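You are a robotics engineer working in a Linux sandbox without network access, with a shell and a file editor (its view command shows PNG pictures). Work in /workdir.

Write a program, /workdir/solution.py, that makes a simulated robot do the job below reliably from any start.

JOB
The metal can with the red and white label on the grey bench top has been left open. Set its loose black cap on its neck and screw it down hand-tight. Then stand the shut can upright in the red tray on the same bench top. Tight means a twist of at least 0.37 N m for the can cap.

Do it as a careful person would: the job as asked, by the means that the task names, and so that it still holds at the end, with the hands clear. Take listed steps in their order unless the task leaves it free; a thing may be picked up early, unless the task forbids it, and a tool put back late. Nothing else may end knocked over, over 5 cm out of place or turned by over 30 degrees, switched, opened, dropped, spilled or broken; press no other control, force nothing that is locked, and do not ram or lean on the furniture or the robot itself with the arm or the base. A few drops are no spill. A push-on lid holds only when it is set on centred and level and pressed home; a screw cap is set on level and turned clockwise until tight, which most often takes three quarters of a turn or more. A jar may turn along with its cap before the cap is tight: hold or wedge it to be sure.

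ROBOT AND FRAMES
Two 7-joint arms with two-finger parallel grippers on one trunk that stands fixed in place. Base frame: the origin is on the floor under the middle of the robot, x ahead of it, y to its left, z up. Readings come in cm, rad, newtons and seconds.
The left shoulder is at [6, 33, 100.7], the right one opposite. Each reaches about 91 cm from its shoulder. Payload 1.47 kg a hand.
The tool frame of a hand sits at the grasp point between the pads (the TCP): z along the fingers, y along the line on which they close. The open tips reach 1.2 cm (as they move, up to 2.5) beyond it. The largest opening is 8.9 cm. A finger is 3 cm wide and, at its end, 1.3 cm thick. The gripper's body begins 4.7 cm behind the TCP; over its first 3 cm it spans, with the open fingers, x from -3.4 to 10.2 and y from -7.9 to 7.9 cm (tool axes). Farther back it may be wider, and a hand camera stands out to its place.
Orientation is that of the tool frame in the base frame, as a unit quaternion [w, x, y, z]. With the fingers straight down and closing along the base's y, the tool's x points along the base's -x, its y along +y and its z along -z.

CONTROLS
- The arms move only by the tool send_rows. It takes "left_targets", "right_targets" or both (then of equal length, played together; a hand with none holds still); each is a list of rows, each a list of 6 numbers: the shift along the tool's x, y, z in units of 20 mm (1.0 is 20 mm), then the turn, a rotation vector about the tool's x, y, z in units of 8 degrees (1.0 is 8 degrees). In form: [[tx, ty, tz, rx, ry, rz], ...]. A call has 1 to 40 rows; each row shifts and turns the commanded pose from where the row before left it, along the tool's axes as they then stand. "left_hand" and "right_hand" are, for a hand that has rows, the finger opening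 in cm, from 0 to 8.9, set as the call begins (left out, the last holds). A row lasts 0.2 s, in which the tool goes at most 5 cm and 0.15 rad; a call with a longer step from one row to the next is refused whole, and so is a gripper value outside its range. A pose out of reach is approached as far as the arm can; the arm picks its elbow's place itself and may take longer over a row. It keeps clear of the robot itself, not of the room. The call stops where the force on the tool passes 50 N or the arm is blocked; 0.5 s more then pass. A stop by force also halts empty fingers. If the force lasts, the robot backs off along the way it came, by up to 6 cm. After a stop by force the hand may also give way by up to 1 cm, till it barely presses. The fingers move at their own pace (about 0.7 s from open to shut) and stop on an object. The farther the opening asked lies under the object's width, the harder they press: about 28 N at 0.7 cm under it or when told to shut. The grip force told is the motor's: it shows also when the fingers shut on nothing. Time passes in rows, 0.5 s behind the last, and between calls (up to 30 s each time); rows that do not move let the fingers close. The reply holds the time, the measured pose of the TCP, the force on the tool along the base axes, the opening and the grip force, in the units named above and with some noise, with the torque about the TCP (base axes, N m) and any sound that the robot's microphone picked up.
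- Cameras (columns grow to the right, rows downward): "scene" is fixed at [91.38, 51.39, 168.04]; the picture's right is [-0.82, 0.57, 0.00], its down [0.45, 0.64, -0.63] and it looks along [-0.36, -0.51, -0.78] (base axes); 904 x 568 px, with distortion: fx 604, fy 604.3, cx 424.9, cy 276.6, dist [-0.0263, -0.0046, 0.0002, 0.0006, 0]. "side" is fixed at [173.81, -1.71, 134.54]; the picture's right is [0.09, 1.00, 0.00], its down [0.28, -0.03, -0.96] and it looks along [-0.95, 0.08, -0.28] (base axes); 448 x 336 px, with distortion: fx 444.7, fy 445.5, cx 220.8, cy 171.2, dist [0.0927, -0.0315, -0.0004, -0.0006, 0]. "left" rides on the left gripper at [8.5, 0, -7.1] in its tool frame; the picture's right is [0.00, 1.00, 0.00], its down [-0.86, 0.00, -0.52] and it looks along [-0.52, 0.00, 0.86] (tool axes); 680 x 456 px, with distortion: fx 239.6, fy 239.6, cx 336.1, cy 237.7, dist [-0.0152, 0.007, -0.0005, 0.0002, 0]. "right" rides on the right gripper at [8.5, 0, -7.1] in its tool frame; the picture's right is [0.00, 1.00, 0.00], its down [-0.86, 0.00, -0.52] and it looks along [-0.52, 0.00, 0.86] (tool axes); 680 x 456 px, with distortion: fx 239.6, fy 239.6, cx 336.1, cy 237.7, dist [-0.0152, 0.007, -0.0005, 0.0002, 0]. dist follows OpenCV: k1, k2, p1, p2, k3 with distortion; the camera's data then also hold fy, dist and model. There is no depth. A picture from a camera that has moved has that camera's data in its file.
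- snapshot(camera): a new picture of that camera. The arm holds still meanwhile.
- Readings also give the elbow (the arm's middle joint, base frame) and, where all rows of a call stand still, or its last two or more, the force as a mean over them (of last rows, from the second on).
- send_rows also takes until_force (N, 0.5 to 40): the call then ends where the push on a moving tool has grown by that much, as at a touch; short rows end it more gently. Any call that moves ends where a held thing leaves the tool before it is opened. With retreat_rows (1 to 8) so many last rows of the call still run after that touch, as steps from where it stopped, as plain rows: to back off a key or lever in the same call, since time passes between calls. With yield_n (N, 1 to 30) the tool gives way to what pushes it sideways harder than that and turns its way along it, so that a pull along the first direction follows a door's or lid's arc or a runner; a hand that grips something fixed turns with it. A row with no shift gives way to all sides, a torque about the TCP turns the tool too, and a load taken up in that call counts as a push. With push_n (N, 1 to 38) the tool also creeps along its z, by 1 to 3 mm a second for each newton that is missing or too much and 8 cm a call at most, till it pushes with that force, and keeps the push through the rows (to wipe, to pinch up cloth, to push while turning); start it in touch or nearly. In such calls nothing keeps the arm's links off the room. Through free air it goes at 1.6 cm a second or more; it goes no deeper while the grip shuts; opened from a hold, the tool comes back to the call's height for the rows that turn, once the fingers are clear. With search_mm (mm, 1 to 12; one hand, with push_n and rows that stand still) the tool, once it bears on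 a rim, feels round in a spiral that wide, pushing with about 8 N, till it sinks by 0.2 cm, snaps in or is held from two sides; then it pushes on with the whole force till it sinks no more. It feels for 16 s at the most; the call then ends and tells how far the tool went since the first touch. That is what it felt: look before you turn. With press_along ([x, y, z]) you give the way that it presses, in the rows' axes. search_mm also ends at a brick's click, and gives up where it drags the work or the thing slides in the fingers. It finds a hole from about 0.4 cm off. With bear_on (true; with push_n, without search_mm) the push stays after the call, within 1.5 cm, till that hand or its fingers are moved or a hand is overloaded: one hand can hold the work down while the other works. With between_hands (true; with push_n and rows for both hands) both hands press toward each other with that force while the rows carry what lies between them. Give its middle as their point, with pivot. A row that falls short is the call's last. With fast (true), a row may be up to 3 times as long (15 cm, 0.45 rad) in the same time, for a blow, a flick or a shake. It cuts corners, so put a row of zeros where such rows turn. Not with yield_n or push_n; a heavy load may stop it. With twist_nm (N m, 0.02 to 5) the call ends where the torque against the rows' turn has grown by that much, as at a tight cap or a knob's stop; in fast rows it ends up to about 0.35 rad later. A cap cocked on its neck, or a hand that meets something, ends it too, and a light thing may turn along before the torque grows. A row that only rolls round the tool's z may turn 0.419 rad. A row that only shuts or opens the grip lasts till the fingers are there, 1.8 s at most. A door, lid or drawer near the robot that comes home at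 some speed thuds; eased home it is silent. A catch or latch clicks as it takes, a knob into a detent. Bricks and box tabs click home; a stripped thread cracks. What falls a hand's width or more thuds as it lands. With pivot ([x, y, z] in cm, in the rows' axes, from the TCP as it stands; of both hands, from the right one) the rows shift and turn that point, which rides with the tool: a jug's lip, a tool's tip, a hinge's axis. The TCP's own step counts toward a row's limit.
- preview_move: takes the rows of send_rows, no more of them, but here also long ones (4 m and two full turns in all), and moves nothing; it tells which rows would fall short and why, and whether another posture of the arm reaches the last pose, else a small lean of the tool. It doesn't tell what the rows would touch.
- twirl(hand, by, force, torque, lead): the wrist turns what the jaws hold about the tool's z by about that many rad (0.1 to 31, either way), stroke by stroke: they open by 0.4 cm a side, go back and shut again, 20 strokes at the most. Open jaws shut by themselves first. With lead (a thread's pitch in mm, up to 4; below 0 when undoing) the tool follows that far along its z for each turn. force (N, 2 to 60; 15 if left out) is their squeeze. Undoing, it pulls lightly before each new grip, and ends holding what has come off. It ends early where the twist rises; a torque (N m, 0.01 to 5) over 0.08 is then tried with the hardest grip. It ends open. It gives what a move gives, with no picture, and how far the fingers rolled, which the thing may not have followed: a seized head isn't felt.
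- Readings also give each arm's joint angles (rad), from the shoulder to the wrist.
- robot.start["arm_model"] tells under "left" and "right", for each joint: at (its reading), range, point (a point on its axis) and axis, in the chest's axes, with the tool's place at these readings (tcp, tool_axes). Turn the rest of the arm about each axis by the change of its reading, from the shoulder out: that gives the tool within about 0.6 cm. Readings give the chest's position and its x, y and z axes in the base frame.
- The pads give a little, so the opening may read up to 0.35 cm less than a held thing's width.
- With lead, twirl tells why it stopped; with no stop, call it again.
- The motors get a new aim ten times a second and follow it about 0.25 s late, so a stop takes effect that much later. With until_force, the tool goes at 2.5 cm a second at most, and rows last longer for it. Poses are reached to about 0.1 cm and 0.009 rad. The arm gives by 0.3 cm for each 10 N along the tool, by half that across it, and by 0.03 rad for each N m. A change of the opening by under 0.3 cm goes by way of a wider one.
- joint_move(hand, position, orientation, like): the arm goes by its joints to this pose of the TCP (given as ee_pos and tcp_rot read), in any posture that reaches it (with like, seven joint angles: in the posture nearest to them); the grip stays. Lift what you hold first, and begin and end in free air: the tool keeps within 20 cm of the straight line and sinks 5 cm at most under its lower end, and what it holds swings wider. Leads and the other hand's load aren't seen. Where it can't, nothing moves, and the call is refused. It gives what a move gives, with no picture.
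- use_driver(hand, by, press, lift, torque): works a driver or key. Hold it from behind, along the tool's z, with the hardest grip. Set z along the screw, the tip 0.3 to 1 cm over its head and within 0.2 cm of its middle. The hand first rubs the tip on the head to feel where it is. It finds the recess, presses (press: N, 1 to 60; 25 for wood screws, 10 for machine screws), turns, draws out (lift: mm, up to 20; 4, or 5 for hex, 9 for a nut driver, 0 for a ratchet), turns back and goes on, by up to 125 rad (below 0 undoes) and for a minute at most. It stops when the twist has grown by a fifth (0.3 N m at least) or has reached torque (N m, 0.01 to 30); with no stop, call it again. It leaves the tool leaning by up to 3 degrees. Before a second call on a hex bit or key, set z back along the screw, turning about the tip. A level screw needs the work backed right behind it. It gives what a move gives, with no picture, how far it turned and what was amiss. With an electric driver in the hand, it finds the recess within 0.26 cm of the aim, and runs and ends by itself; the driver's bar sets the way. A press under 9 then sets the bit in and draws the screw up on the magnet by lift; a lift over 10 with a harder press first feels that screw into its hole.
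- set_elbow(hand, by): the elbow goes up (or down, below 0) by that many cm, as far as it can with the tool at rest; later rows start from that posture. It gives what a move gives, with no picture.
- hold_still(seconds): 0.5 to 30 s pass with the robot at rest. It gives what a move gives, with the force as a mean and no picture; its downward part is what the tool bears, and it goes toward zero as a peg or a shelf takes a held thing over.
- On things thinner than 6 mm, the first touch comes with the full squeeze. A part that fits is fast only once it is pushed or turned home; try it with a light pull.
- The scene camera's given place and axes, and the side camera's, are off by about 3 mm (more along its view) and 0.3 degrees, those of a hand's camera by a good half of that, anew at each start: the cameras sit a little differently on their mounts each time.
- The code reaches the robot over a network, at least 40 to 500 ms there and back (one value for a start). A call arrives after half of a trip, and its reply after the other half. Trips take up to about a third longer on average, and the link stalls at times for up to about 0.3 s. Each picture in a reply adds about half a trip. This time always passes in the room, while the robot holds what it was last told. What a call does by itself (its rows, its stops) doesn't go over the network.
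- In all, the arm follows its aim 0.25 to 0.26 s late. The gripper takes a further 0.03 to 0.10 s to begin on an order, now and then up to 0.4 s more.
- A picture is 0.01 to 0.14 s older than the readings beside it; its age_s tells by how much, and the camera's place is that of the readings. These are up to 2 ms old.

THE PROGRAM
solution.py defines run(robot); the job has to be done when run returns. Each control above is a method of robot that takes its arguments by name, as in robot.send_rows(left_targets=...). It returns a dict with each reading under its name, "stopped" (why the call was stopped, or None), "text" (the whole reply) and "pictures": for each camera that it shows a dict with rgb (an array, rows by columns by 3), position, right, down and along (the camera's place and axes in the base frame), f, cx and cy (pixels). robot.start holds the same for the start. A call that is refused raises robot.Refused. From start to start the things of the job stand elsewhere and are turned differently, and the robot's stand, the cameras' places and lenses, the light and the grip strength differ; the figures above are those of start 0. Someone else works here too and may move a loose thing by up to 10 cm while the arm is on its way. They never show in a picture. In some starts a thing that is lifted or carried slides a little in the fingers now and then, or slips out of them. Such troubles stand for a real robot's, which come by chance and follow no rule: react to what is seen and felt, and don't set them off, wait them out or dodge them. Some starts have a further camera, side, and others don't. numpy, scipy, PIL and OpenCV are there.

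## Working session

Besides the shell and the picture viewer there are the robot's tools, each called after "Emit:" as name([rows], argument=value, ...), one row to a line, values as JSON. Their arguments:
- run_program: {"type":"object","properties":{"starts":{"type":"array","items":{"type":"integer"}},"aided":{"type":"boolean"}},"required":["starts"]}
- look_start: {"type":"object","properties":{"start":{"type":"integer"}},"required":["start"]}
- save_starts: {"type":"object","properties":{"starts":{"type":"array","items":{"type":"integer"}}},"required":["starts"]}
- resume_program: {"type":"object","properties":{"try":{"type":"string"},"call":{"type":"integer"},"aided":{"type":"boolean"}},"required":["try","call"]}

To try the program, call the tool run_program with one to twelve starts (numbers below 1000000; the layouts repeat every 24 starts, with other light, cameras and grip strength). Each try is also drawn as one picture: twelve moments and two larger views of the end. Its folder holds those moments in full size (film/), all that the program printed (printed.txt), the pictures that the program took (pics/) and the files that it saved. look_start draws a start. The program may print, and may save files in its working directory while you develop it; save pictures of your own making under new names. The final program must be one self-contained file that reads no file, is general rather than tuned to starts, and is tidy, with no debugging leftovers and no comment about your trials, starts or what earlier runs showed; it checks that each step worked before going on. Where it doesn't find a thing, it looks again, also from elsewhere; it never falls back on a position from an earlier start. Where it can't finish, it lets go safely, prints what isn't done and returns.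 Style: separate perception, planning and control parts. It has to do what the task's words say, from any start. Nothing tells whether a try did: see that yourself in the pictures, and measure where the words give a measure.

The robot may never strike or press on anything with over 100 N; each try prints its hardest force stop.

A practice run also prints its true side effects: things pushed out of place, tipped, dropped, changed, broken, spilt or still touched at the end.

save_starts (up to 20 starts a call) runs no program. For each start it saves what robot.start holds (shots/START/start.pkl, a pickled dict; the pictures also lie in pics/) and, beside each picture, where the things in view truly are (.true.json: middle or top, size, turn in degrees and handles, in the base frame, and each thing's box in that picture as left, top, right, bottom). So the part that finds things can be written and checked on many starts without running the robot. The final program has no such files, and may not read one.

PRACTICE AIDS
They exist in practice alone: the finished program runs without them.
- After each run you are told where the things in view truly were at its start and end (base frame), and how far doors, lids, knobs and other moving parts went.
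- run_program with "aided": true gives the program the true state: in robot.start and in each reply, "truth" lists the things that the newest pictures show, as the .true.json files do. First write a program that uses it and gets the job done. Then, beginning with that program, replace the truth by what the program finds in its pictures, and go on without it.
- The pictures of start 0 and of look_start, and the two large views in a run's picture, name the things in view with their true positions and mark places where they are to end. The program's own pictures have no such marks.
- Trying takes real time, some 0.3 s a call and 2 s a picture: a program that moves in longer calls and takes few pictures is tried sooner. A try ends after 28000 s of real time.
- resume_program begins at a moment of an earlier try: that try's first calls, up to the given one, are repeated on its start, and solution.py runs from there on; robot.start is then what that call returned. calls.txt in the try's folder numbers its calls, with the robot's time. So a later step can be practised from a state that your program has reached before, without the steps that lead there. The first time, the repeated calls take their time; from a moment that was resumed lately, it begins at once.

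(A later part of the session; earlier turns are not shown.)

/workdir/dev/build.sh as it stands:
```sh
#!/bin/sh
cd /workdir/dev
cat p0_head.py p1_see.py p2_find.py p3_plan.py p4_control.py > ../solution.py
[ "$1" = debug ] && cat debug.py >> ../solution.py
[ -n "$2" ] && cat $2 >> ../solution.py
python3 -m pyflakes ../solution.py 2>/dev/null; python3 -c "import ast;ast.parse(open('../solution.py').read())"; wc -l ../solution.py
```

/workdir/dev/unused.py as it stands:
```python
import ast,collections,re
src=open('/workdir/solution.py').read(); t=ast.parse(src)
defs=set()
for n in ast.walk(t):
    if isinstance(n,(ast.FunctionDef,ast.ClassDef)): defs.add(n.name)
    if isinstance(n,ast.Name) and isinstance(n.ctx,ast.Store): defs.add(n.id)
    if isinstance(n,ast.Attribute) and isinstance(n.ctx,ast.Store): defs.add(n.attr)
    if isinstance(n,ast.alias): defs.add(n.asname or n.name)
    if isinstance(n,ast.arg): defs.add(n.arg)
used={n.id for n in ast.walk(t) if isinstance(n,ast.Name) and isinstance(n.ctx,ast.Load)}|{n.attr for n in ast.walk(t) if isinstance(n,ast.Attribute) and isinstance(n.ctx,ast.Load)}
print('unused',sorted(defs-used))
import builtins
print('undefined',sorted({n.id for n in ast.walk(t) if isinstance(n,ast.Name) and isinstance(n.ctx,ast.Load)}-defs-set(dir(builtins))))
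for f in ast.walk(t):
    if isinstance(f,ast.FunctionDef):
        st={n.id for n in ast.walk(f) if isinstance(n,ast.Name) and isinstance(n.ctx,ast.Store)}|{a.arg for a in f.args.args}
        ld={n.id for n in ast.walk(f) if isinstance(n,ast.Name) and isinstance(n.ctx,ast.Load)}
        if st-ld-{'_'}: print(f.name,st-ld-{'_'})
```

```bash
cd /workdir/dev; ./build.sh debug exp36.py; sed -n 315,372p p4_control.py
```

```text
1738 ../solution.py
            shift = planner.cap_shift(scene, parking_places)
            if shift is not None:
                self.move_cap(scene, *shift)
                return
            place = planner.free_place_for_can(scene, parking_places)
        self.move_can(scene, required(place, "there is no room to work in"))

    def line_up_for_can(self, grasp, *way):
        try:
            return self.line_up(grasp.side, *way)
        except Setback:
            self.planner.awkward_grasps.append(grasp)
            raise

    def take_can(self, grasp, scene, *onward):
        """Takes hold of the can's body from the side and leaves it standing; returns its place."""
        back, can, shut = self.planner.CAN_APPROACH, scene.can, scene.cap is None
        lookout = grasp.pose(can, back + 4, up=0.3 * grasp.lean - 13)
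        hand = self.line_up_for_can(grasp, lookout, grasp.pose(can, back), grasp.pose(can), *onward)
        hand.go(lookout, opening=OPEN)
        can = self.confirm(hand.look(), SHUT_CAN if shut else OPEN_CAN, can, "can")
        hand.go(grasp.pose(can, back))
        view = hand.look()
        can = required(refine_can_from_side(view, can, shut), "the can is no longer where it was")
        if tray_has_moved(view, scene.tray):
            raise Setback("the tray is no longer where it was")
        hand.go(grasp.pose(can, back=7), within=0.15)
        hand.go(grasp.pose(can), within=0.2, step=1.0, until_force=4)
        hand.take(self.BODY_WIDTHS, "can")
        return can

    def move_can(self, scene, goal):
        grasp = required(self.planner.carry_grasp(scene, goal), "the can cannot be grasped")
        hand, lift = self.hands[grasp.side], self.planner.carry_height(scene, goal)
        over_goal = grasp.pose(goal, up=lift)
        can = self.take_can(grasp, scene, grasp.pose(scene.can, up=lift), over_goal, grasp.pose(goal))
        self.set_down = False
        over_wall = lift > TRAY_HEIGHT
        step = 2.5 if over_wall else 1.5
        hand.go(grasp.pose(can, up=lift), within=0.7, step=step)
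        lifted = can + hand.position - hand.taken_at.position
        if over_wall and scene.cap is None and shut_can_hangs_low(hand.look(), lifted):
            raise Slip("the can has slid down in the fingers")
        try:
            hand.go(over_goal, within=0.7, step=step)
            hand.put_down(grasp.pose(goal), slack=0.8)
        except Slip:
            self.tray_home = self.tray_home or scene.tray
            raise
        self.set_down = True

    def move_tray(self, scene, home):
        """Draws the tray over the bench by one of its walls."""
        grasp, spot, goal = required(self.planner.tray_grasp(scene, home), "the tray cannot be grasped")
        hand = self.line_up(grasp.side, grasp.pose(spot, back=12), grasp.pose(spot), goal)
        hand.go(grasp.pose(spot, back=12), grasp.pose(spot, back=4), opening=HALF_OPEN, step=2.0)
        hand.go(grasp.pose(spot), step=0.5, until_force=4)
        hand.take(self.WALL_WIDTHS, "tray")
```

Emit:
run_program(starts=[502,504,505,514,503,507], aided=true)

```text
start 502: the program ran to its end; ended at 705 s after 313 calls; force stops 0; side effects: none; picture: runs/074_start502/film.png
truly, at the start (base frame, cm): empty cement can middle [78.1, -7.9, 88.4], turned -88.0 degrees; red parts tray middle [80.8, 11.0, 84.2], turned -102.0 degrees
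truly, at the end (base frame, cm): empty cement can middle [80.6, 11.0, 88.8], turned -76.0 degrees; red parts tray middle [80.8, 11.0, 84.2], turned -102.0 degrees; can cap middle [80.6, 11.0, 96.8], turned -136.0 degrees
truly, parts that move: left out button slides from 0 (shut) to 4 (open) mm: -0 at the start, -0 to -0 on the way, -0 at the end; right out button slides from 0 (shut) to 4 (open) mm: -0 at the start, -0 to -0 on the way, -0 at the end; left in button slides from 0 (shut) to 4 (open) mm: -0 at the start, -0 to -0 on the way, -0 at the end; right in button slides from 0 (shut) to 4 (open) mm: -0 at the start, -0 to -0 on the way, -0 at the end; reset button slides from 0 (shut) to 4 (open) mm: -0 at the start, -0 to -0 on the way, -0 at the end
DROP row 6 of 11 at [ 71.66 -37.81 102.29]
Setback: fake
CAP [72.2, -42.2, 80.8] 180
INJECT refusal
PASSED w 4.13 cap in tool [0.06 0.   1.64] tilt 91
The cap is tightened to 0.69 N m.
Done: the can is shut tight and stands in the tray.

start 504: the program ran to its end; ended at 764 s after 409 calls; force stops 0; side effects: stock/cap was dropped, not set down; picture: runs/074_start504/film.png
truly, at the start (base frame, cm): empty cement can middle [78.3, -5.5, 88.4], turned -178.0 degrees; red parts tray middle [73.1, 27.4, 84.2], turned 119.0 degrees
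truly, at the end (base frame, cm): empty cement can middle [72.9, 27.6, 88.8], turned -178.0 degrees; red parts tray middle [73.1, 27.4, 84.2], turned 119.0 degrees; can cap middle [72.9, 27.6, 96.8], turned -68.0 degrees
truly, parts that move: left out button slides from 0 (shut) to 4 (open) mm: -0 at the start, -0 to -0 on the way, -0 at the end; enabling button slides from 0 (shut) to 4 (open) mm: -0 at the start, -0 to -0 on the way, -0 at the end; mode switch turns from 0 (shut) to 60 (open) degrees: 0 at the start, 0 to 0 on the way, 0 at the end
DROP row 5 of 11 at [ 70.29 -20.13  99.01]
Setback: fake
DROP row 6 of 11 at [ 69.83 -20.48 102.1 ]
Setback: fake
DROP row 5 of 10 at [ 69.46 -20.19  99.15]
Setback: fake
CAP [68.2, -24.5, 80.8] 180
INJECT miss
PASSED w 4.14 cap in tool [ 0.05 -0.01  1.34] tilt 90
The cap is tightened to 0.63 N m.
Done: the can is shut tight and stands in the tray.

start 505: the program ran to its end; ended at 848 s after 424 calls; force stops 0; side effects: none; picture: runs/074_start505/film.png
truly, at the start (base frame, cm): empty cement can middle [58.4, -11.5, 88.4], turned -2.0 degrees; red parts tray middle [65.3, 37.9, 84.2], turned -22.0 degrees
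truly, at the end (base frame, cm): empty cement can middle [65.0, 38.0, 88.8], turned -8.0 degrees; red parts tray middle [65.3, 37.9, 84.2], turned -22.0 degrees; can cap middle [65.0, 38.0, 96.8], turned -73.0 degrees
truly, parts that move: left out button slides from 0 (shut) to 4 (open) mm: -0 at the start, -0 to -0 on the way, -0 at the end; left in button slides from 0 (shut) to 4 (open) mm: -0 at the start, -0 to -0 on the way, -0 at the end; right out button slides from 0 (shut) to 4 (open) mm: -0 at the start, -0 to -0 on the way, -0 at the end; enabling button slides from 0 (shut) to 4 (open) mm: -0 at the start, -0 to -0 on the way, -0 at the end; mode switch turns from 0 (shut) to 60 (open) degrees: 0 at the start, 0 to 0 on the way, 0 at the end
DROP row 6 of 11 at [ 66.81 -25.21 102.36]
Setback: fake
CAP [67.7, -31.0, 80.8] 180
INJECT refusal
Setback: what the left hand held has slipped
PASSED w 4.17 cap in tool [0.09 0.04 1.51] tilt 90
Setback: what the right hand held has slipped
The cap is tightened to 0.65 N m.
Setback: what the left hand held has slipped
Done: the can is shut tight and stands in the tray.

start 514: the program ran to its end; ended at 611 s after 325 calls; force stops 0; side effects: none; picture: runs/074_start514/film.png
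truly, at the start (base frame, cm): empty cement can middle [73.4, -10.2, 88.4], turned -84.0 degrees; red parts tray middle [70.0, 6.5, 84.2], turned 8.0 degrees; can cap middle [67.0, -20.0, 80.8], turned -90.0 degrees
truly, at the end (base frame, cm): empty cement can middle [69.9, 6.5, 88.8], turned -75.0 degrees; red parts tray middle [70.0, 6.5, 84.2], turned 8.0 degrees; can cap middle [69.9, 6.5, 96.8], turned 17.0 degrees
truly, parts that move: left out button slides from 0 (shut) to 4 (open) mm: -0 at the start, -0 to -0 on the way, -0 at the end; left in button slides from 0 (shut) to 4 (open) mm: -0 at the start, -0 to -0 on the way, -0 at the end; right out button slides from 0 (shut) to 4 (open) mm: -0 at the start, -0 to -0 on the way, -0 at the end; right in button slides from 0 (shut) to 4 (open) mm: -0 at the start, -0 to -0 on the way, -0 at the end
DROP row 6 of 11 at [ 64.96 -31.4  102.04]
Setback: fake
CAP [68.4, -27.5, 80.8] 180
INJECT refusal
PASSED w 4.25 cap in tool [-0.03 -0.    1.51] tilt 90
The cap is tightened to 0.67 N m.
Done: the can is shut tight and stands in the tray.

start 503: the program ran to its end; ended at 826 s after 430 calls; force stops 0; side effects: stock/cap was dropped, not set down; picture: runs/074_start503/film.png
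truly, at the start (base frame, cm): empty cement can middle [79.0, -12.1, 88.4], turned -49.0 degrees; red parts tray middle [70.9, 8.2, 84.2], turned -2.0 degrees
truly, at the end (base frame, cm): empty cement can middle [70.6, 8.2, 88.8], turned -46.0 degrees; red parts tray middle [70.9, 8.2, 84.2], turned -2.0 degrees; can cap middle [70.6, 8.2, 96.8], turned -136.0 degrees
truly, parts that move: left out button slides from 0 (shut) to 4 (open) mm: -0 at the start, -0 to -0 on the way, -0 at the end
DROP row 6 of 11 at [ 71.27 -25.03 102.2 ]
Setback: fake
DROP row 4 of 11 at [ 71.21 -24.8   95.75]
Setback: fake
DROP row 5 of 11 at [ 71.1  -24.73  98.96]
Setback: fake
DROP row 4 of 11 at [ 71.05 -24.73  95.8 ]
Setback: fake
CAP [72.4, -20.9, 80.8] 180
INJECT refusal
PASSED w 4.13 cap in tool [-0.   -0.01  1.43] tilt 91
The cap is tightened to 0.64 N m.
Done: the can is shut tight and stands in the tray.

start 507: the program ran to its end; ended at 637 s after 285 calls; force stops 0; side effects: none; picture: runs/074_start507/film.png
truly, at the start (base frame, cm): empty cement can middle [77.1, 9.1, 88.4], turned -177.0 degrees; red parts tray middle [67.7, 29.2, 84.2], turned -89.0 degrees
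truly, at the end (base frame, cm): empty cement can middle [67.7, 29.0, 88.8], turned -177.0 degrees; red parts tray middle [67.7, 29.2, 84.2], turned -89.0 degrees; can cap middle [67.7, 29.0, 96.8], turned -67.0 degrees
truly, parts that move: left out button slides from 0 (shut) to 4 (open) mm: -0 at the start, -0 to -0 on the way, -0 at the end; enabling button slides from 0 (shut) to 4 (open) mm: -0 at the start, -0 to -0 on the way, -0 at the end
DROP row 6 of 11 at [ 67.1  -14.91 102.14]
Setback: fake
CAP [65.6, -17.5, 80.8] 180
INJECT refusal
PASSED w 4.12 cap in tool [-0.13  0.04  1.41] tilt 89
The cap is tightened to 0.65 N m.
Done: the can is shut tight and stands in the tray.
```

```bash
cd /workdir/dev; ./build.sh; python3 unused.py; awk 'length>112 {print FILENAME": "FNR": "length}' ../solution.py; grep -n "open(\|pickle\|truth\|dbg\|start [0-9]\|TODO\|trial" ../solution.py; cp ../solution.py final_v6.py; cp p3_plan.py p3_plan.v11; cp p4_control.py p4_control.v11; cat p1_see.py
```

```text
1643 ../solution.py
unused ['_', '__init__']
undefined ['refusal', 'setback']
354:def looks_open(view, foot):
# ----------------------------------------------------------------------------------- perception

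class View:
    """A picture with the place and the lens of its camera."""

    def __init__(self, picture, position=None, axes=None):
        self.rgb = np.ascontiguousarray(picture["rgb"])
        self.position = np.asarray(picture["position"] if position is None else position, float)
        self.axes = np.array([picture[k] for k in ("right", "down", "along")] if axes is None else axes)
        self.focal = np.array([picture["f"], picture.get("fy", picture["f"])], float)
        self.centre = np.array([picture["cx"], picture["cy"]], float)
        self.distortion = np.asarray(picture.get("dist", np.zeros(5)), float)
        colour = self.rgb.astype(np.float32)
        self.grey = cv2.GaussianBlur(colour, (0, 0), 0.6).max(2)   # red counts as bright
        self.shade = np.log(self.grey + 25.0)
        red = colour[..., 0]
        self.redness = cv2.GaussianBlur((red - colour[..., 1:].max(2)) / (red + 10.0), (0, 0), 0.8)

    def project(self, points):
        local = (np.asarray(points, float) - self.position) @ self.axes.T
        depth = np.maximum(local[..., 2], 1e-3)
        x, y = np.clip(local[..., 0] / depth, -2, 2), np.clip(local[..., 1] / depth, -2, 2)
        k1, k2, p1, p2, k3 = self.distortion
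        r2 = x * x + y * y
        near = np.minimum(r2, 3.2)
        gain = 1 + near * (k1 + near * (k2 + near * k3))
        u = x * gain + 2 * p1 * x * y + p2 * (r2 + 2 * x * x)
        v = y * gain + 2 * p2 * x * y + p1 * (r2 + 2 * y * y)
        return np.stack([u, v], -1) * self.focal + self.centre

    def shows(self, pixels, margin=2):
        height, width = self.grey.shape
        return ((pixels >= margin) & (pixels <= [width - 1 - margin, height - 1 - margin])).all(-1)

    @staticmethod
    def sample(image, pixels):
        pixels = pixels.astype(np.float32)
        return cv2.remap(image, pixels[..., 0], pixels[..., 1], cv2.INTER_LINEAR,
                         borderMode=cv2.BORDER_REPLICATE)


@dataclass
class Outline:
    """Points on an edge of a model, with directions along it and out of the thing."""
    points: np.ndarray
    along: np.ndarray
    outward: np.ndarray
    contrast: int = 1        # 1: brighter outside, -1: darker outside, 0: either
    image: str = "shade"
    least_step: float = 0.02  # change per pixel that counts as an edge


def find_edge_points(view, outline, reach):
    """For each outline point: the nearby edge's pixel, the normal there, and if there is one."""
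    pixels = view.project(outline.points)
    tangent = view.project(outline.points + 0.02 * outline.along) - pixels
    normal = np.stack([tangent[:, 1], -tangent[:, 0]], -1)
    normal /= np.linalg.norm(normal, axis=1, keepdims=True) + 1e-9
    outward = view.project(outline.points + 0.02 * outline.outward) - pixels
    normal *= np.where((outward * normal).sum(1) < 0, -1, 1)[:, None]
    offsets = np.arange(-reach - 1, reach + 1.01, 0.5)
    lines = pixels[:, None] + offsets[:, None] * normal[:, None]
    profile = view.sample(getattr(view, outline.image), lines)
    slope = (profile[:, 2:] - profile[:, :-2])
    slope = slope * outline.contrast if outline.contrast else np.abs(slope)
    offsets = offsets[2:-2]
    before, here, after = slope[:, :-2], slope[:, 1:-1], slope[:, 2:]
    peaks = np.where((here >= before) & (here > after), here, 0.0)
    best = (peaks * (1 - 0.5 * (offsets / reach) ** 2)).argmax(1)
    row = np.arange(len(pixels))
    a, b, c = before[row, best], here[row, best], after[row, best]
    shift = offsets[best] + 0.25 * np.clip((c - a) / np.maximum(2 * b - a - c, 1e-6), -1, 1)
    found = (peaks[row, best] > outline.least_step) & view.shows(pixels)
    return pixels + shift[:, None] * normal, normal, found


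def fit_outlines(views, model, guess, spread, reaches=(5, 3, 2, 2), tolerance=1.0):
    """Fits the parameters of model(parameters, view) -> outlines to the edges in the views.

    spread tells how far each parameter may be from its guess. Returns the parameters and, for
    each view and outline, the share of the outline that lies on an edge.
    """
    guess = np.asarray(guess, float)
    parameters = guess.copy()

    def misses(values, edges):
        return [[((view.project(outline.points) - pixels) * normal).sum(1)
                 for outline, (pixels, normal, _) in zip(model(values, view), found)]
                for view, found in zip(views, edges)]

    for reach in reaches:
        edges = [[find_edge_points(view, outline, reach) for outline in model(parameters, view)]
                 for view in views]
        valid = np.concatenate([found for row in edges for _, _, found in row])

        def flat(values):
            return np.concatenate([miss for row in misses(values, edges) for miss in row])[valid]

        miss = flat(parameters)
        jacobian = np.stack([(flat(parameters + step) - miss) / 0.01
                             for step in 0.01 * np.eye(len(guess))], -1)
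        prior = np.diag(1.0 / np.asarray(spread, float) ** 2)
        change = np.zeros(len(guess))
        for scale in np.geomspace(reach, 0.25 * reach, 6):
            weighted = jacobian.T / (1 + ((miss + jacobian @ change) / scale) ** 2) ** 2
            change = -np.linalg.solve(weighted @ jacobian + prior,
                                      weighted @ miss + prior @ (parameters - guess))
        parameters = parameters + change
    support = []
    for view, view_misses, view_edges in zip(views, misses(parameters, edges), edges):
        distance = np.linalg.norm(model(parameters, view)[0].points.mean(0) - view.position)
        slack = max(tolerance, 0.12 * view.focal[0] / distance)
        support.append([np.mean(found & (np.abs(miss) < slack))
                        for miss, (_, _, found) in zip(view_misses, view_edges)])
    return parameters, np.array(support)


def segment(a, b, outward, count=12, **looks):
    a, b = np.asarray(a, float), np.asarray(b, float)
    along = np.tile((b - a) / np.linalg.norm(b - a), (count, 1))
    return Outline(np.linspace(a, b, count), along, np.tile(outward, (count, 1)), **looks)


def arc(centre, radius, headings, **looks):
    return Outline(centre + radius * unit(headings), unit(headings + 90), unit(headings), **looks)
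```

```bash
cd /workdir/dev; cat p2_find.py
```

```text
def ring(centre, radius, height):
    return centre + radius * unit(np.arange(0, 360, 10.0)) + height * UP


def silhouette(view, corners, count=60, **looks):
    """The outline of the convex body that these points span."""
    pixels = view.project(corners)
    order = cv2.convexHull(pixels.astype(np.float32), returnPoints=False).ravel()
    order = np.append(order, order[0])
    way = np.append(0, np.cumsum(np.linalg.norm(np.diff(pixels[order], axis=0), axis=1)))
    stops = (np.arange(count) + 0.5) / count * way[-1]
    points = np.stack([np.interp(stops, way, corners[order, i]) for i in range(3)], -1)
    side = np.clip(np.searchsorted(way, stops), 1, len(order) - 1)
    along = corners[order[side]] - corners[order[side - 1]]
    along /= np.linalg.norm(along, axis=1, keepdims=True) + 1e-9
    return Outline(points, along, points - corners.mean(0), **looks)


def fit_body(views, outlines_at, guess, spread, reaches=(3, 2, 2)):
    """Fits a body's place; outlines_at(place, view) gives its outlines. Returns place, support."""
    place = np.asarray(guess, float)
    for reach in reaches:
        drawn = {view: outlines_at(place, view) for view in views}

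        def shifted(values, view):
            return [replace(o, points=o.points + (values - place)) for o in drawn[view]]

        place, support = fit_outlines(views, shifted, place, spread, (reach,))
    return place, support


def camera_mount(picture, hand_position, hand_rotation):
    """A hand camera's place and axes in the tool frame, set right by where it sees the open fingers."""
    finger_edges = [((0.99, 4.5, 1.11), (-1.21, 4.5, 1.11), (0, 0, 1)),
                    ((-1.53, 4.5, 0.64), (-1.55, 4.5, -1.86), (-1, 0, 0)),
                    ((1.39, 5.28, 0.94), (1.39, 5.28, -0.26), (0, 1, 0)),
                    ((1.39, 4.85, 1.15), (1.39, 5.2, 1.15), (0, 0, 1)),
                    ((1.39, 5.37, -0.86), (1.39, 5.38, -2.56), (0, 1, 0))]
    view = View(picture)
    view.position = (view.position - hand_position) @ hand_rotation
    view.axes = view.axes @ hand_rotation

    def fingers(offset, _):
        return [segment(a * side - offset, b * side - offset, outward * side, least_step=0.05)
                for side in np.array([[1, 1, 1], [1, -1, 1]]) for a, b, outward in finger_edges]

    offset, support = fit_outlines([view], fingers, np.zeros(3), [0.3] * 3, (12, 6, 3, 3))
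    return view.position + offset * (support.mean() > 0.7), view.axes


class Map:
    """A level grid onto which pictures are drawn as if seen from straight above."""

    def __init__(self, step, near=None, radius=5.0):
        area = BENCH_AREA if near is None else [(c - radius, c + radius) for c in near[:2]]
        self.step = step
        self.x, self.y = np.meshgrid(*[np.arange(*span, step) for span in area], indexing="ij")

    def draw(self, view, image, height):
        """The image as it falls on the plane at that height, and where the view covers it."""
        pixels = view.project(np.stack([self.x, self.y, np.full_like(self.x, height)], -1))
        return view.sample(image, pixels), view.shows(pixels)

    def kernel_axes(self, radius):
        cells = int(radius / self.step) + 1
        return np.mgrid[-cells:cells + 1, -cells:cells + 1] * self.step

    def peaks(self, score, count, height):
        tops = np.flatnonzero((score == ndimage.maximum_filter(score, int(2 / self.step) + 1))
                              & (score > 0))
        tops = tops[np.argsort(-score.flat[tops])[:count]]
        return [np.array([self.x.flat[i], self.y.flat[i], height]) for i in tops]


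def dark_discs(view, radius, height, near, count=6):
    """Likely middles of a level disc of that radius and height that is darker than its border."""
    grid = Map(0.12, near)
    shade, shown = grid.draw(view, view.shade, height)
    slope_x, slope_y = np.gradient(shade, grid.step)
    weight = shown / (np.hypot(slope_x, slope_y) + 0.3).astype(np.float32)
    x, y = grid.kernel_axes(radius + 0.5)
    distance = np.hypot(x, y) + 1e-9
    border = np.exp(-((distance - radius + 0.05) / 0.1) ** 2)
    border /= border.sum() * distance
    match = cv2.filter2D(slope_x * weight, -1, border * x) + cv2.filter2D(slope_y * weight, -1, border * y)
    return grid.peaks(match, count, height)


def turned_body(foot, profile):
    return np.vstack([ring(foot, radius, height) for radius, height in profile])


def laid_body(place, heading, radius, profile):
    """A round thing of that radius that lies on its side, its foot over place and its top toward heading."""
    turn = Rotation.from_euler("ZY", [heading, 90], degrees=True)
    return place + radius * UP + turn.apply(turned_body(np.zeros(3), profile))


def covered(view, corners, points):
    """Which of the points lie, in the picture, within the outline of a convex body."""
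    hull = cv2.convexHull(view.project(corners).astype(np.float32))
    return np.array([cv2.pointPolygonTest(hull, tuple(pixel), True) > -1 for pixel in view.project(points)])


def near_side(view, centre, spread=50):
    return heading_of(view.position - centre) + np.linspace(-spread, spread, 21)


def can_body_outline(foot, view, top):
    """The outline of the can's body, as far as its top, given by a profile, doesn't hide it."""
    body = silhouette(view, turned_body(foot, BODY_PROFILE), contrast=0, least_step=0.015)
    free = ~covered(view, turned_body(foot, top), body.points)
    return replace(body, points=body.points[free], along=body.along[free], outward=body.outward[free])


def cap_outlines(foot, view):
    return [silhouette(view, turned_body(foot, CAP_PROFILE), least_step=0.06)]


def open_can_outlines(foot, view):
    top, all_round = foot + CAN_HEIGHT * UP, np.arange(0, 360, 6.0)
    return [arc(top, MOUTH_RADIUS, all_round, least_step=0.03),
            arc(top, NECK_RADIUS + 0.04, all_round, contrast=-1),
            can_body_outline(foot, view, NECK_PROFILE)]


def open_can_side_outlines(foot, view):
    neck = silhouette(view, turned_body(foot, NECK_PROFILE), 40, contrast=0)
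    upper = neck.points[:, 2] > foot[2] + NECK_PROFILE[0][1] + 0.05
    return [replace(neck, points=neck.points[upper], along=neck.along[upper], outward=neck.outward[upper]),
            can_body_outline(foot, view, NECK_PROFILE)]


def shut_can_outlines(foot, view):
    return [silhouette(view, turned_body(foot, SHUT_TOP_PROFILE), least_step=0.04),
            can_body_outline(foot, view, SHUT_TOP_PROFILE)]


def brightness(view, points):
    return float(np.median(view.sample(view.grey, view.project(points)[None])))


def wall_brightness(view, foot, radius, height):
    return brightness(view, foot + radius * unit(near_side(view, foot)) + height * UP)


def neck_brightness(view, foot):
    """How bright the can is where the cap goes, relative to its shoulder; None from straight above."""
    if apart(view.position, foot) < 0.4 * (view.position[2] - foot[2] - CAN_HEIGHT):
        return None
    return wall_brightness(view, foot, 1.95, 16.1) / wall_brightness(view, foot, 3.0, 13.4)


def has_dark_mouth(view, foot):
    middle, rim = (brightness(view, ring(foot, radius, CAN_HEIGHT)) for radius in (0.7, 1.72))
    return middle < 0.8 * rim


def looks_black(view, foot):
    inside = min(wall_brightness(view, foot, CAP_RADIUS, 0.7), brightness(view, ring(foot, 1, CAP_HEIGHT)))
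    return inside < 0.6 * brightness(view, ring(foot, CAP_RADIUS + 2.5, 0))


def looks_upturned(view, foot):
    """Tells if a slanted view shows the cap's dark inner wall where its flat top should be."""
    top, near = foot + CAP_HEIGHT * UP, unit(near_side(view, foot, 40))
    return brightness(view, top - 1.2 * near) < 0.75 * brightness(view, top + 0.7 * near)


def looks_open(view, foot):
    return has_dark_mouth(view, foot) and (neck_brightness(view, foot) or 1) > 0.4


def looks_shut(view, foot):
    neck = neck_brightness(view, foot)
    return not has_dark_mouth(view, foot) if neck is None else neck < 0.45


@dataclass
class Looks:
    """How a thing is recognised: by a dark disc near its top, its outlines and its shades."""
    disc_radius: float
    disc_height: float
    outlines: object
    shades: object
    least_support: float


LOOSE_CAP = Looks(CAP_RADIUS, 1.0, cap_outlines, looks_black, 0.65)
OPEN_CAN = Looks(MOUTH_RADIUS, CAN_HEIGHT, open_can_outlines, looks_open, 0.5)
SHUT_CAN = Looks(CAP_RADIUS + 0.1, 16.2, shut_can_outlines, looks_shut, 0.55)


def sighting(view, looks, guess, height_spread):
    """The place close to the guess at which one view shows the thing, with its support; or None."""
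    top = guess + looks.disc_height * UP
    if not view.shows(view.project(top)):
        return None
    reach = max(4, round(0.6 * view.focal[0] / np.linalg.norm(top - view.position)))
    foot, support = fit_body([view], looks.outlines, guess, [1, 1, height_spread], (reach, 3, 2))
    if support.mean() > looks.least_support and looks.shades(view, foot):
        return foot, support.mean()
    return None


def find_thing(views, looks, floor, near=None, height_spread=0.01):
    """The middle of the thing's foot, which stands at the height floor, or None.

    Where there is more than one view, what one of them suggests has to show in another as well.
    """
    def sightings(pairs):
        return [(view, *seen) for view, guess in pairs
                if (seen := sighting(view, looks, guess, height_spread))]

    def guesses(view):
        discs = dark_discs(view, looks.disc_radius, floor + looks.disc_height, near)
        return [np.append(place[:2], floor) for place in discs + ([] if near is None else [near])]

    clues = sightings((view, guess) for view in views for guess in guesses(view))
    groups = [[(own, foot, support)] + sightings((view, foot) for view in views if view is not own)
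              for own, foot, support in clues]
    groups = [group for group in groups if len(group) >= min(2, len(views))]
    best = max(groups, key=lambda group: sum(support for _, _, support in group), default=None)
    return best and np.append(np.mean([foot[:2] for _, foot, _ in best], axis=0), floor)


def find_cap_on_rim(views, bench):
    """The place of a cap that stands on its rim and the heading of its axis, or None."""
    def looks(heading):
        corners = laid_body(-CAP_HEIGHT / 2 * unit(heading), heading, CAP_RADIUS, CAP_PROFILE)
        return Looks(1.5, CAP_RADIUS, lambda foot, view: [silhouette(view, foot + corners, least_step=0.06)],
                     looks_black, 0.7)

    def support(place, heading):
        return sum(seen[1] for view in views if (seen := sighting(view, looks(heading), place, 0.01)))

    found = [(find_thing(views, looks(heading), bench), heading) for heading in range(0, 180, 15)]
    return max((pair for pair in found if pair[0] is not None), key=lambda pair: support(*pair), default=None)


def lying_can_outlines(values, view):
    """The outlines of a shut can on its side; values are the place under its foot and its heading."""
    top, body = (laid_body(values[:3], values[3], CAN_RADIUS, profile)
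                 for profile in (SHUT_TOP_PROFILE, BODY_PROFILE))
    return [silhouette(view, top, 30, least_step=0.05), silhouette(view, body, contrast=0, least_step=0.03)]


def fit_lying_can(views, foot, heading, reach):
    """The place and the heading of a lying can near the given ones, with the support of its outlines."""
    values, support = fit_outlines(views, lying_can_outlines, [*foot, heading], [1, 1, 0.01, 8],
                                   (reach, reach / 2, 3, 2), tolerance=1.5)
    return values[:3], values[3], support


def find_lying_can(views, bench, edge):
    """The place and the heading of a shut can that lies on its side, or None; its dark cap is the clue."""
    def on_edges(view, foot, heading):
        return find_edge_points(view, lying_can_outlines(np.append(foot, heading), view)[1], 3)[2].mean()

    fits = []
    for view in views:
        for cap in dark_discs(view, 1.5, bench + CAN_RADIUS, None, count=12):
            feet = [(cap - CAN_RADIUS * UP - 16.2 * unit(heading), heading) for heading in range(0, 360, 10)]
            feet = [(foot, heading) for foot, heading in feet if edge - 10 < foot[0] < edge + 30]
            if feet:
                guess = max(feet, key=lambda pair: on_edges(view, *pair))
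                foot, heading, support = fit_lying_can([view], *guess, 8)
                if support.max() > 0.45:
                    fits.append(fit_lying_can(views, foot, heading, 8))
    if not fits:
        return None
    foot, heading, support = fit_lying_can(views, *max(fits, key=lambda fit: fit[2].sum())[:2], 5)
    return (foot, heading) if support[:, 1].mean() > 0.5 else None


def refine_can_from_side(view, guess, shut):
    """The can's place as seen from beside it, or None if it isn't near the guess."""
    foot, support = fit_body([view], shut_can_outlines if shut else open_can_side_outlines, guess,
                             [0.3, 0.3, 0.05], (8, 5, 3, 2))
    return np.append(foot[:2], guess[2]) if support.mean() > 0.6 else None


def cap_foot_height(view, expected):
    """The height of the foot of a cap between upright fingers, told by its far top edge, or None."""
    radius, height = CAP_PROFILE[-1]
    far_side = heading_of(expected - view.position) + np.arange(-48, 49, 4.0)

    def outlines(rise, _):
        return [arc(expected + (height + rise[0]) * UP, radius, far_side, least_step=0.04)]

    rise, support = fit_outlines([view], outlines, [0.0], [1.0], (24, 12, 6, 3))
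    return expected[2] + rise[0] if support.min() > 0.6 else None


def shut_can_hangs_low(view, expected):
    """Tells, by the size of its cap, if the can in the hand is lower than its expected place."""
    def top_outline(foot, _):
        return shut_can_outlines(foot, view)[:1]

    fits = [fit_body([view], top_outline, expected - sink * UP, [0.5] * 3, (20, 10, 5, 3))
            for sink in np.arange(0.0, 8.0, 1.5)]
    foot, support = max(fits, key=lambda fit: fit[1].mean())
    return support.mean() < 0.45 or foot[2] < expected[2] - 1.5


@dataclass
class Tray:
    centre: np.ndarray   # the middle of its foot
    heading: float       # of its long side

    @property
    def floor_centre(self):
        return self.centre + TRAY_FLOOR * UP

    def contains(self, place):
        offset = np.array([unit(self.heading), unit(self.heading + 90)]) @ (place - self.centre)
        return bool((np.abs(offset) < np.subtract(TRAY_FOOT_HALF, 1.0)).all())

    def corners(self):
        along, across = unit(self.heading), unit(self.heading + 90)
        corners = []
        for (length, width), height in ((TRAY_FOOT_HALF, 0.0), (TRAY_HALF, TRAY_HEIGHT)):
            corners += [self.centre + i * (length - a) * along + j * (width - b) * across + height * UP
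                        for i in (-1, 1) for j in (-1, 1) for a, b in ((0, 0.7), (0.7, 0))]
        return np.array(corners)


def red_patches(views, bench):
    """The trays that would cover the most red, one for each quarter of the headings."""
    grid = Map(0.5)
    red = seen = 0.0
    for view in views:
        redness, shown = grid.draw(view, view.redness, bench + TRAY_HEIGHT)
        red, seen = red + shown * np.clip((redness - 0.3) / 0.25, 0, 1), seen + shown
    red = (red / np.maximum(seen, 1)).astype(np.float32)
    x, y = grid.kernel_axes(18)

    def match(heading):
        c, s, _ = unit(heading)
        beyond = np.maximum(np.abs(c * x + s * y) - TRAY_HALF[0], np.abs(c * y - s * x) - TRAY_HALF[1])
        inside, around = beyond < 0, (beyond >= 0) & (beyond < 2)
        return cv2.filter2D(red, -1, inside / inside.sum() - 0.3 * around / around.sum(),
                            borderType=cv2.BORDER_CONSTANT)

    for first in range(0, 180, 45):
        scores = {heading: match(heading) for heading in range(first, first + 45, 5)}
        heading = max(scores, key=lambda key: scores[key].max())
        if scores[heading].max() > 0.3:
            yield Tray(grid.peaks(scores[heading], 1, bench)[0], heading)


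def find_tray(views, bench, height_spread=0.05):
    def outlines(values, view):
        corners = Tray(values[:3], values[3]).corners()
        return [silhouette(view, corners, 100, contrast=-1, image="redness", least_step=0.08)]

    fits = [fit_outlines(views, outlines, [*guess.centre, guess.heading], [2, 2, height_spread, 10],
                         (20, 12, 6, 4), tolerance=2.0) for guess in red_patches(views, bench)]
    values, support = max(fits, key=lambda fit: fit[1].sum(), default=(None, np.zeros(1)))
    return Tray(values[:3], values[3]) if support.max() > 0.6 else None


def tray_has_moved(view, tray):
    """Tells if a close view, which may show just a part of the tray, contradicts its place."""
    def sides(values, _):
        outlines = []
        for turn in range(4):
            outward, along = unit(values[3] + 90 * turn), unit(values[3] + 90 * turn + 90)
            camera_offset = (view.position - tray.centre) @ unit(tray.heading + 90 * turn)
            faces_camera = camera_offset > TRAY_HALF[turn % 2] + 2
            half, height = (TRAY_FOOT_HALF, 0.0) if faces_camera else (TRAY_HALF, TRAY_HEIGHT)
            middle = values[:3] + half[turn % 2] * outward + height * UP
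            reach = (half[1 - turn % 2] - 1) * along
            outlines.append(segment(middle - reach, middle + reach, outward, 25,
                                    contrast=-1, image="redness", least_step=0.08))
        return outlines

    expected = np.array([*tray.centre, tray.heading])
    in_view = np.mean([view.shows(view.project(side.points), 20) for side in sides(expected, view)])
    if in_view < 0.4:
        return False
    values, support = fit_outlines([view], sides, expected, [2, 2, 0.05, 5], (20, 12, 6, 4), tolerance=2.0)
    return support.mean() < 0.25 * in_view or apart(values, tray.centre) > 2.0


def find_front_edge(views, bench):
    """The x of the bench's near edge: the one line across that all views put in the same place."""
    grid = Map(0.25)
    votes = 0.0
    for view in views:
        colour, shown = grid.draw(view, np.log(view.rgb + np.float32(25)), bench)
        colour = cv2.GaussianBlur(colour, (0, 0), 1.0)
        colour = np.dstack([colour.mean(2), 3 * (colour[..., 1] - colour[..., 0])])
        step = np.gradient(colour, axis=0) * (shown & (np.abs(grid.y) < 45))[..., None]
        count = (step[..., 0] != 0).sum(1)
        strength = np.linalg.norm(np.clip(step, -0.02, 0.02).sum(1), axis=1) / np.maximum(count, 120)
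        votes = votes + np.log(ndimage.maximum_filter1d(strength, 5) + 0.002)
    return float(grid.x[ndimage.gaussian_filter1d(votes, 1.5).argmax(), 0])


def find_bench_height(views):
    """The bench's height, from two views of the tray and of the open can, or None."""
    tray = find_tray(views, USUAL_BENCH_HEIGHT, height_spread=5.0)
    can = tray and find_thing(views, OPEN_CAN, tray.centre[2])
    if can is None:
        return None
    foot, support = fit_body(views, open_can_outlines, can, [1, 1, 1], (8, 5, 3, 2))
    return foot[2] if np.sort(support.mean(1))[-2] > OPEN_CAN.least_support else None


@dataclass
class Scene:
    """What is on the bench. Places are those of the things' feet."""
    bench: float
    edge: float
    tray: Tray
    can: np.ndarray
    cap: np.ndarray = None   # None once it is on the can
    cap_axis: float = None   # its heading, if the cap stands on its rim
    can_axis: float = None   # the heading from its foot to its cap, if the can lies on its side


def read_scene(views, bench, edge, last_resort):
    """What the views show, or None if the tray, the can or its cap is missing.

    As a last resort, the can is looked for on its side and the cap on its rim.
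    """
    tray = find_tray(views, bench)
    if tray is None:
        return None

    def locate(looks):
        place = find_thing(views, looks, bench)
        if place is not None and tray.contains(place):
            return find_thing(views, looks, bench + TRAY_FLOOR, near=place)
        return place

    can = locate(OPEN_CAN)
    if can is None:
        can = locate(SHUT_CAN)
        if can is not None:
            return Scene(bench, edge, tray, can)
        lying = find_lying_can(views, bench, edge) if last_resort else None
        return lying and Scene(bench, edge, tray, lying[0], can_axis=lying[1])
    cap = locate(LOOSE_CAP)
    if cap is not None:
        return Scene(bench, edge, tray, can, cap)
    on_rim = find_cap_on_rim(views, bench) if last_resort else None
    return on_rim and Scene(bench, edge, tray, can, *on_rim)
```

Emit:
run_program(starts=[525,526,527,528,529,530,531,532,533,534,535,536], aided=false)

```text
start 525: the program ran to its end; ended at 336 s after 151 calls; force stops 0; side effects: none; picture: runs/075_start525/film.png
truly, at the start (base frame, cm): empty cement can middle [83.6, -5.4, 88.4], turned 32.0 degrees; red parts tray middle [70.7, 18.8, 84.2], turned 69.0 degrees
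truly, at the end (base frame, cm): empty cement can middle [70.6, 18.8, 88.8], turned 32.0 degrees; red parts tray middle [70.7, 18.8, 84.2], turned 69.0 degrees; can cap middle [70.6, 18.8, 96.8], turned 7.0 degrees
truly, parts that move: left out button slides from 0 (shut) to 4 (open) mm: -0 at the start, -0 to -0 on the way, -0 at the end
The cap is tightened to 0.62 N m.
Done: the can is shut tight and stands in the tray.

start 526: the program ran to its end; ended at 369 s after 173 calls; force stops 0; side effects: none; picture: runs/075_start526/film.png
truly, at the start (base frame, cm): empty cement can middle [78.1, -7.9, 88.4], turned -88.0 degrees; red parts tray middle [80.8, 11.0, 84.2], turned -102.0 degrees
truly, at the end (base frame, cm): empty cement can middle [80.9, 10.9, 88.8], turned -100.0 degrees; red parts tray middle [80.8, 11.0, 84.2], turned -102.0 degrees; can cap middle [80.9, 10.9, 96.8], turned -8.0 degrees
truly, parts that move: left out button slides from 0 (shut) to 4 (open) mm: -0 at the start, -0 to -0 on the way, -0 at the end; right out button slides from 0 (shut) to 4 (open) mm: -0 at the start, -0 to -0 on the way, -0 at the end; left in button slides from 0 (shut) to 4 (open) mm: -0 at the start, -0 to -0 on the way, -0 at the end; right in button slides from 0 (shut) to 4 (open) mm: -0 at the start, -0 to -0 on the way, -0 at the end
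The cap is tightened to 0.65 N m.
Done: the can is shut tight and stands in the tray.

start 527: the program ran to its end; ended at 260 s after 116 calls; force stops 0; side effects: none; picture: runs/075_start527/film.png
truly, at the start (base frame, cm): empty cement can middle [79.0, -12.1, 88.4], turned -49.0 degrees; red parts tray middle [70.9, 8.2, 84.2], turned -2.0 degrees
truly, at the end (base frame, cm): empty cement can middle [70.7, 8.2, 88.8], turned -44.0 degrees; red parts tray middle [70.9, 8.2, 84.2], turned -2.0 degrees; can cap middle [70.7, 8.2, 96.8], turned 9.0 degrees
truly, parts that move: left out button slides from 0 (shut) to 4 (open) mm: -0 at the start, -0 to -0 on the way, -0 at the end
The cap is tightened to 0.69 N m.
The left hand could not go to rest: it found no way there; nothing moved
Done: the can is shut tight and stands in the tray.

start 528: the program ran to its end; ended at 348 s after 145 calls; force stops 0; side effects: none; picture: runs/075_start528/film.png
truly, at the start (base frame, cm): empty cement can middle [78.3, -5.5, 88.4], turned -178.0 degrees; red parts tray middle [73.1, 27.4, 84.2], turned 119.0 degrees
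truly, at the end (base frame, cm): empty cement can middle [72.8, 27.4, 88.8], turned -174.0 degrees; red parts tray middle [73.1, 27.4, 84.2], turned 119.0 degrees; can cap middle [72.8, 27.4, 96.8], turned 7.0 degrees
truly, parts that move: left out button slides from 0 (shut) to 4 (open) mm: -0 at the start, -0 to -0 on the way, -0 at the end; enabling button slides from 0 (shut) to 4 (open) mm: -0 at the start, -0 to -0 on the way, -0 at the end; mode switch turns from 0 (shut) to 60 (open) degrees: 0 at the start, 0 to 0 on the way, 0 at the end
The cap is tightened to 0.66 N m.
Done: the can is shut tight and stands in the tray.

start 529: the program ran to its end; ended at 253 s after 124 calls; force stops 0; side effects: none; picture: runs/075_start529/film.png
truly, at the start (base frame, cm): empty cement can middle [58.4, -11.5, 88.4], turned -2.0 degrees; red parts tray middle [65.3, 37.9, 84.2], turned -22.0 degrees
truly, at the end (base frame, cm): empty cement can middle [65.3, 38.0, 88.8], turned -8.0 degrees; red parts tray middle [65.3, 37.9, 84.2], turned -22.0 degrees; can cap middle [65.3, 38.0, 96.8], turned 1.0 degrees
truly, parts that move: left out button slides from 0 (shut) to 4 (open) mm: -0 at the start, -0 to -0 on the way, -0 at the end; enabling button slides from 0 (shut) to 4 (open) mm: -0 at the start, -0 to -0 on the way, -0 at the end; mode switch turns from 0 (shut) to 60 (open) degrees: 0 at the start, 0 to 0 on the way, 0 at the end
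The cap is tightened to 0.62 N m.
Done: the can is shut tight and stands in the tray.

start 530: the program ran to its end; ended at 271 s after 145 calls; force stops 0; side effects: none; picture: runs/075_start530/film.png
truly, at the start (base frame, cm): empty cement can middle [75.6, -1.4, 88.4], turned -69.0 degrees; red parts tray middle [71.0, 28.3, 84.2], turned -109.0 degrees
truly, at the end (base frame, cm): empty cement can middle [70.9, 28.4, 88.8], turned -69.0 degrees; red parts tray middle [71.0, 28.3, 84.2], turned -109.0 degrees; can cap middle [70.9, 28.4, 96.8], turned 5.0 degrees
truly, parts that move: left out button slides from 0 (shut) to 4 (open) mm: -0 at the start, -0 to -0 on the way, -0 at the end; enabling button slides from 0 (shut) to 4 (open) mm: -0 at the start, -0 to -0 on the way, -0 at the end; mode switch turns from 0 (shut) to 60 (open) degrees: 0 at the start, 0 to 0 on the way, 0 at the end
The cap is tightened to 0.69 N m.
Done: the can is shut tight and stands in the tray.

start 531: the program ran to its end; ended at 344 s after 168 calls; force stops 0; side effects: none; picture: runs/075_start531/film.png
truly, at the start (base frame, cm): empty cement can middle [77.1, 9.1, 88.4], turned -177.0 degrees; red parts tray middle [67.7, 29.2, 84.2], turned -89.0 degrees; can cap middle [67.0, -15.0, 80.8], turned -90.0 degrees
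truly, at the end (base frame, cm): empty cement can middle [67.6, 29.6, 88.8], turned 173.0 degrees; red parts tray middle [67.7, 29.2, 84.2], turned -89.0 degrees; can cap middle [67.6, 29.6, 96.8], turned -3.0 degrees
truly, parts that move: left out button slides from 0 (shut) to 4 (open) mm: -0 at the start, -0 to -0 on the way, -0 at the end; enabling button slides from 0 (shut) to 4 (open) mm: -0 at the start, -0 to -0 on the way, -0 at the end; mode switch turns from 0 (shut) to 60 (open) degrees: 0 at the start, 0 to 0 on the way, 0 at the end
The cap is tightened to 0.64 N m.
Setback: what the left hand held has slipped
Done: the can is shut tight and stands in the tray.

start 532: the program ran to its end; ended at 298 s after 144 calls; force stops 0; side effects: none; picture: runs/075_start532/film.png
truly, at the start (base frame, cm): empty cement can middle [88.1, -1.5, 88.4], turned -7.0 degrees; red parts tray middle [70.9, 22.6, 84.2], turned -43.0 degrees
truly, at the end (base frame, cm): empty cement can middle [71.0, 22.6, 88.8], turned -12.0 degrees; red parts tray middle [70.9, 22.6, 84.2], turned -43.0 degrees; can cap middle [71.0, 22.6, 96.8], turned -1.0 degrees
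truly, parts that move: left out button slides from 0 (shut) to 4 (open) mm: -0 at the start, -0 to -0 on the way, -0 at the end
The cap is tightened to 0.67 N m.
Done: the can is shut tight and stands in the tray.

start 533: the program ran to its end; ended at 332 s after 170 calls; force stops 0; side effects: none; picture: runs/075_start533/film.png
truly, at the start (base frame, cm): empty cement can middle [71.9, 2.2, 88.4], turned 33.0 degrees; red parts tray middle [72.0, 37.5, 84.2], turned 77.0 degrees
truly, at the end (base frame, cm): empty cement can middle [71.8, 37.7, 88.8], turned 32.0 degrees; red parts tray middle [72.0, 37.5, 84.2], turned 77.0 degrees; can cap middle [71.8, 37.7, 96.8], turned 6.0 degrees
truly, parts that move: left out button slides from 0 (shut) to 4 (open) mm: -0 at the start, -0 to -0 on the way, -0 at the end; enabling button slides from 0 (shut) to 4 (open) mm: -0 at the start, -0 to -0 on the way, -0 at the end; mode switch turns from 0 (shut) to 60 (open) degrees: 0 at the start, 0 to 0 on the way, 0 at the end
The cap is tightened to 0.63 N m.
Setback: what the left hand held has slipped
Done: the can is shut tight and stands in the tray.

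start 534: the program ran to its end; ended at 285 s after 147 calls; force stops 0; side effects: none; picture: runs/075_start534/film.png
truly, at the start (base frame, cm): empty cement can middle [81.4, -7.7, 88.4], turned 77.0 degrees; red parts tray middle [66.1, 33.0, 84.2], turned 35.0 degrees; can cap middle [67.0, -20.0, 80.8], turned -90.0 degrees
truly, at the end (base frame, cm): empty cement can middle [66.0, 32.9, 88.8], turned 79.0 degrees; red parts tray middle [66.1, 33.0, 84.2], turned 35.0 degrees; can cap middle [66.0, 32.9, 96.8], turned 7.0 degrees
truly, parts that move: left out button slides from 0 (shut) to 4 (open) mm: -0 at the start, -0 to -0 on the way, -0 at the end; enabling button slides from 0 (shut) to 4 (open) mm: -0 at the start, -0 to -0 on the way, -0 at the end; mode switch turns from 0 (shut) to 60 (open) degrees: 0 at the start, 0 to 0 on the way, 0 at the end
The cap is tightened to 0.64 N m.
Done: the can is shut tight and stands in the tray.

start 535: the program ran to its end; ended at 384 s after 174 calls; force stops 0; side effects: none; picture: runs/075_start535/film.png
truly, at the start (base frame, cm): empty cement can middle [73.7, -5.6, 88.4], turned -4.0 degrees; red parts tray middle [71.4, 38.2, 84.2], turned -15.0 degrees
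truly, at the end (base frame, cm): empty cement can middle [71.1, 38.1, 88.8], turned -2.0 degrees; red parts tray middle [71.4, 38.2, 84.2], turned -15.0 degrees; can cap middle [71.1, 38.1, 96.8], turned 3.0 degrees
truly, parts that move: left out button slides from 0 (shut) to 4 (open) mm: -0 at the start, -0 to -0 on the way, -0 at the end; enabling button slides from 0 (shut) to 4 (open) mm: -0 at the start, -0 to -0 on the way, -0 at the end; mode switch turns from 0 (shut) to 60 (open) degrees: 0 at the start, 0 to 0 on the way, 0 at the end
The cap is tightened to 0.67 N m.
Setback: the can has slid down in the fingers
Done: the can is shut tight and stands in the tray.

start 536: the program ran to its end; ended at 485 s after 232 calls; force stops 0; side effects: none; picture: runs/075_start536/film.png
truly, at the start (base frame, cm): empty cement can middle [79.3, -1.1, 88.4], turned 147.0 degrees; red parts tray middle [73.3, 27.8, 84.2], turned 116.0 degrees
truly, at the end (base frame, cm): empty cement can middle [73.2, 28.0, 88.8], turned -70.0 degrees; red parts tray middle [73.3, 27.8, 84.2], turned 116.0 degrees; can cap middle [73.2, 28.0, 96.8], turned 148.0 degrees
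truly, parts that move: left out button slides from 0 (shut) to 4 (open) mm: -0 at the start, -0 to -0 on the way, -0 at the end; enabling button slides from 0 (shut) to 4 (open) mm: -0 at the start, -0 to -0 on the way, -0 at the end; mode switch turns from 0 (shut) to 60 (open) degrees: 0 at the start, 0 to 0 on the way, 0 at the end
The cap is tightened to 0.62 N m.
Setback: what the left hand held has slipped
Done: the can is shut tight and stands in the tray.
```

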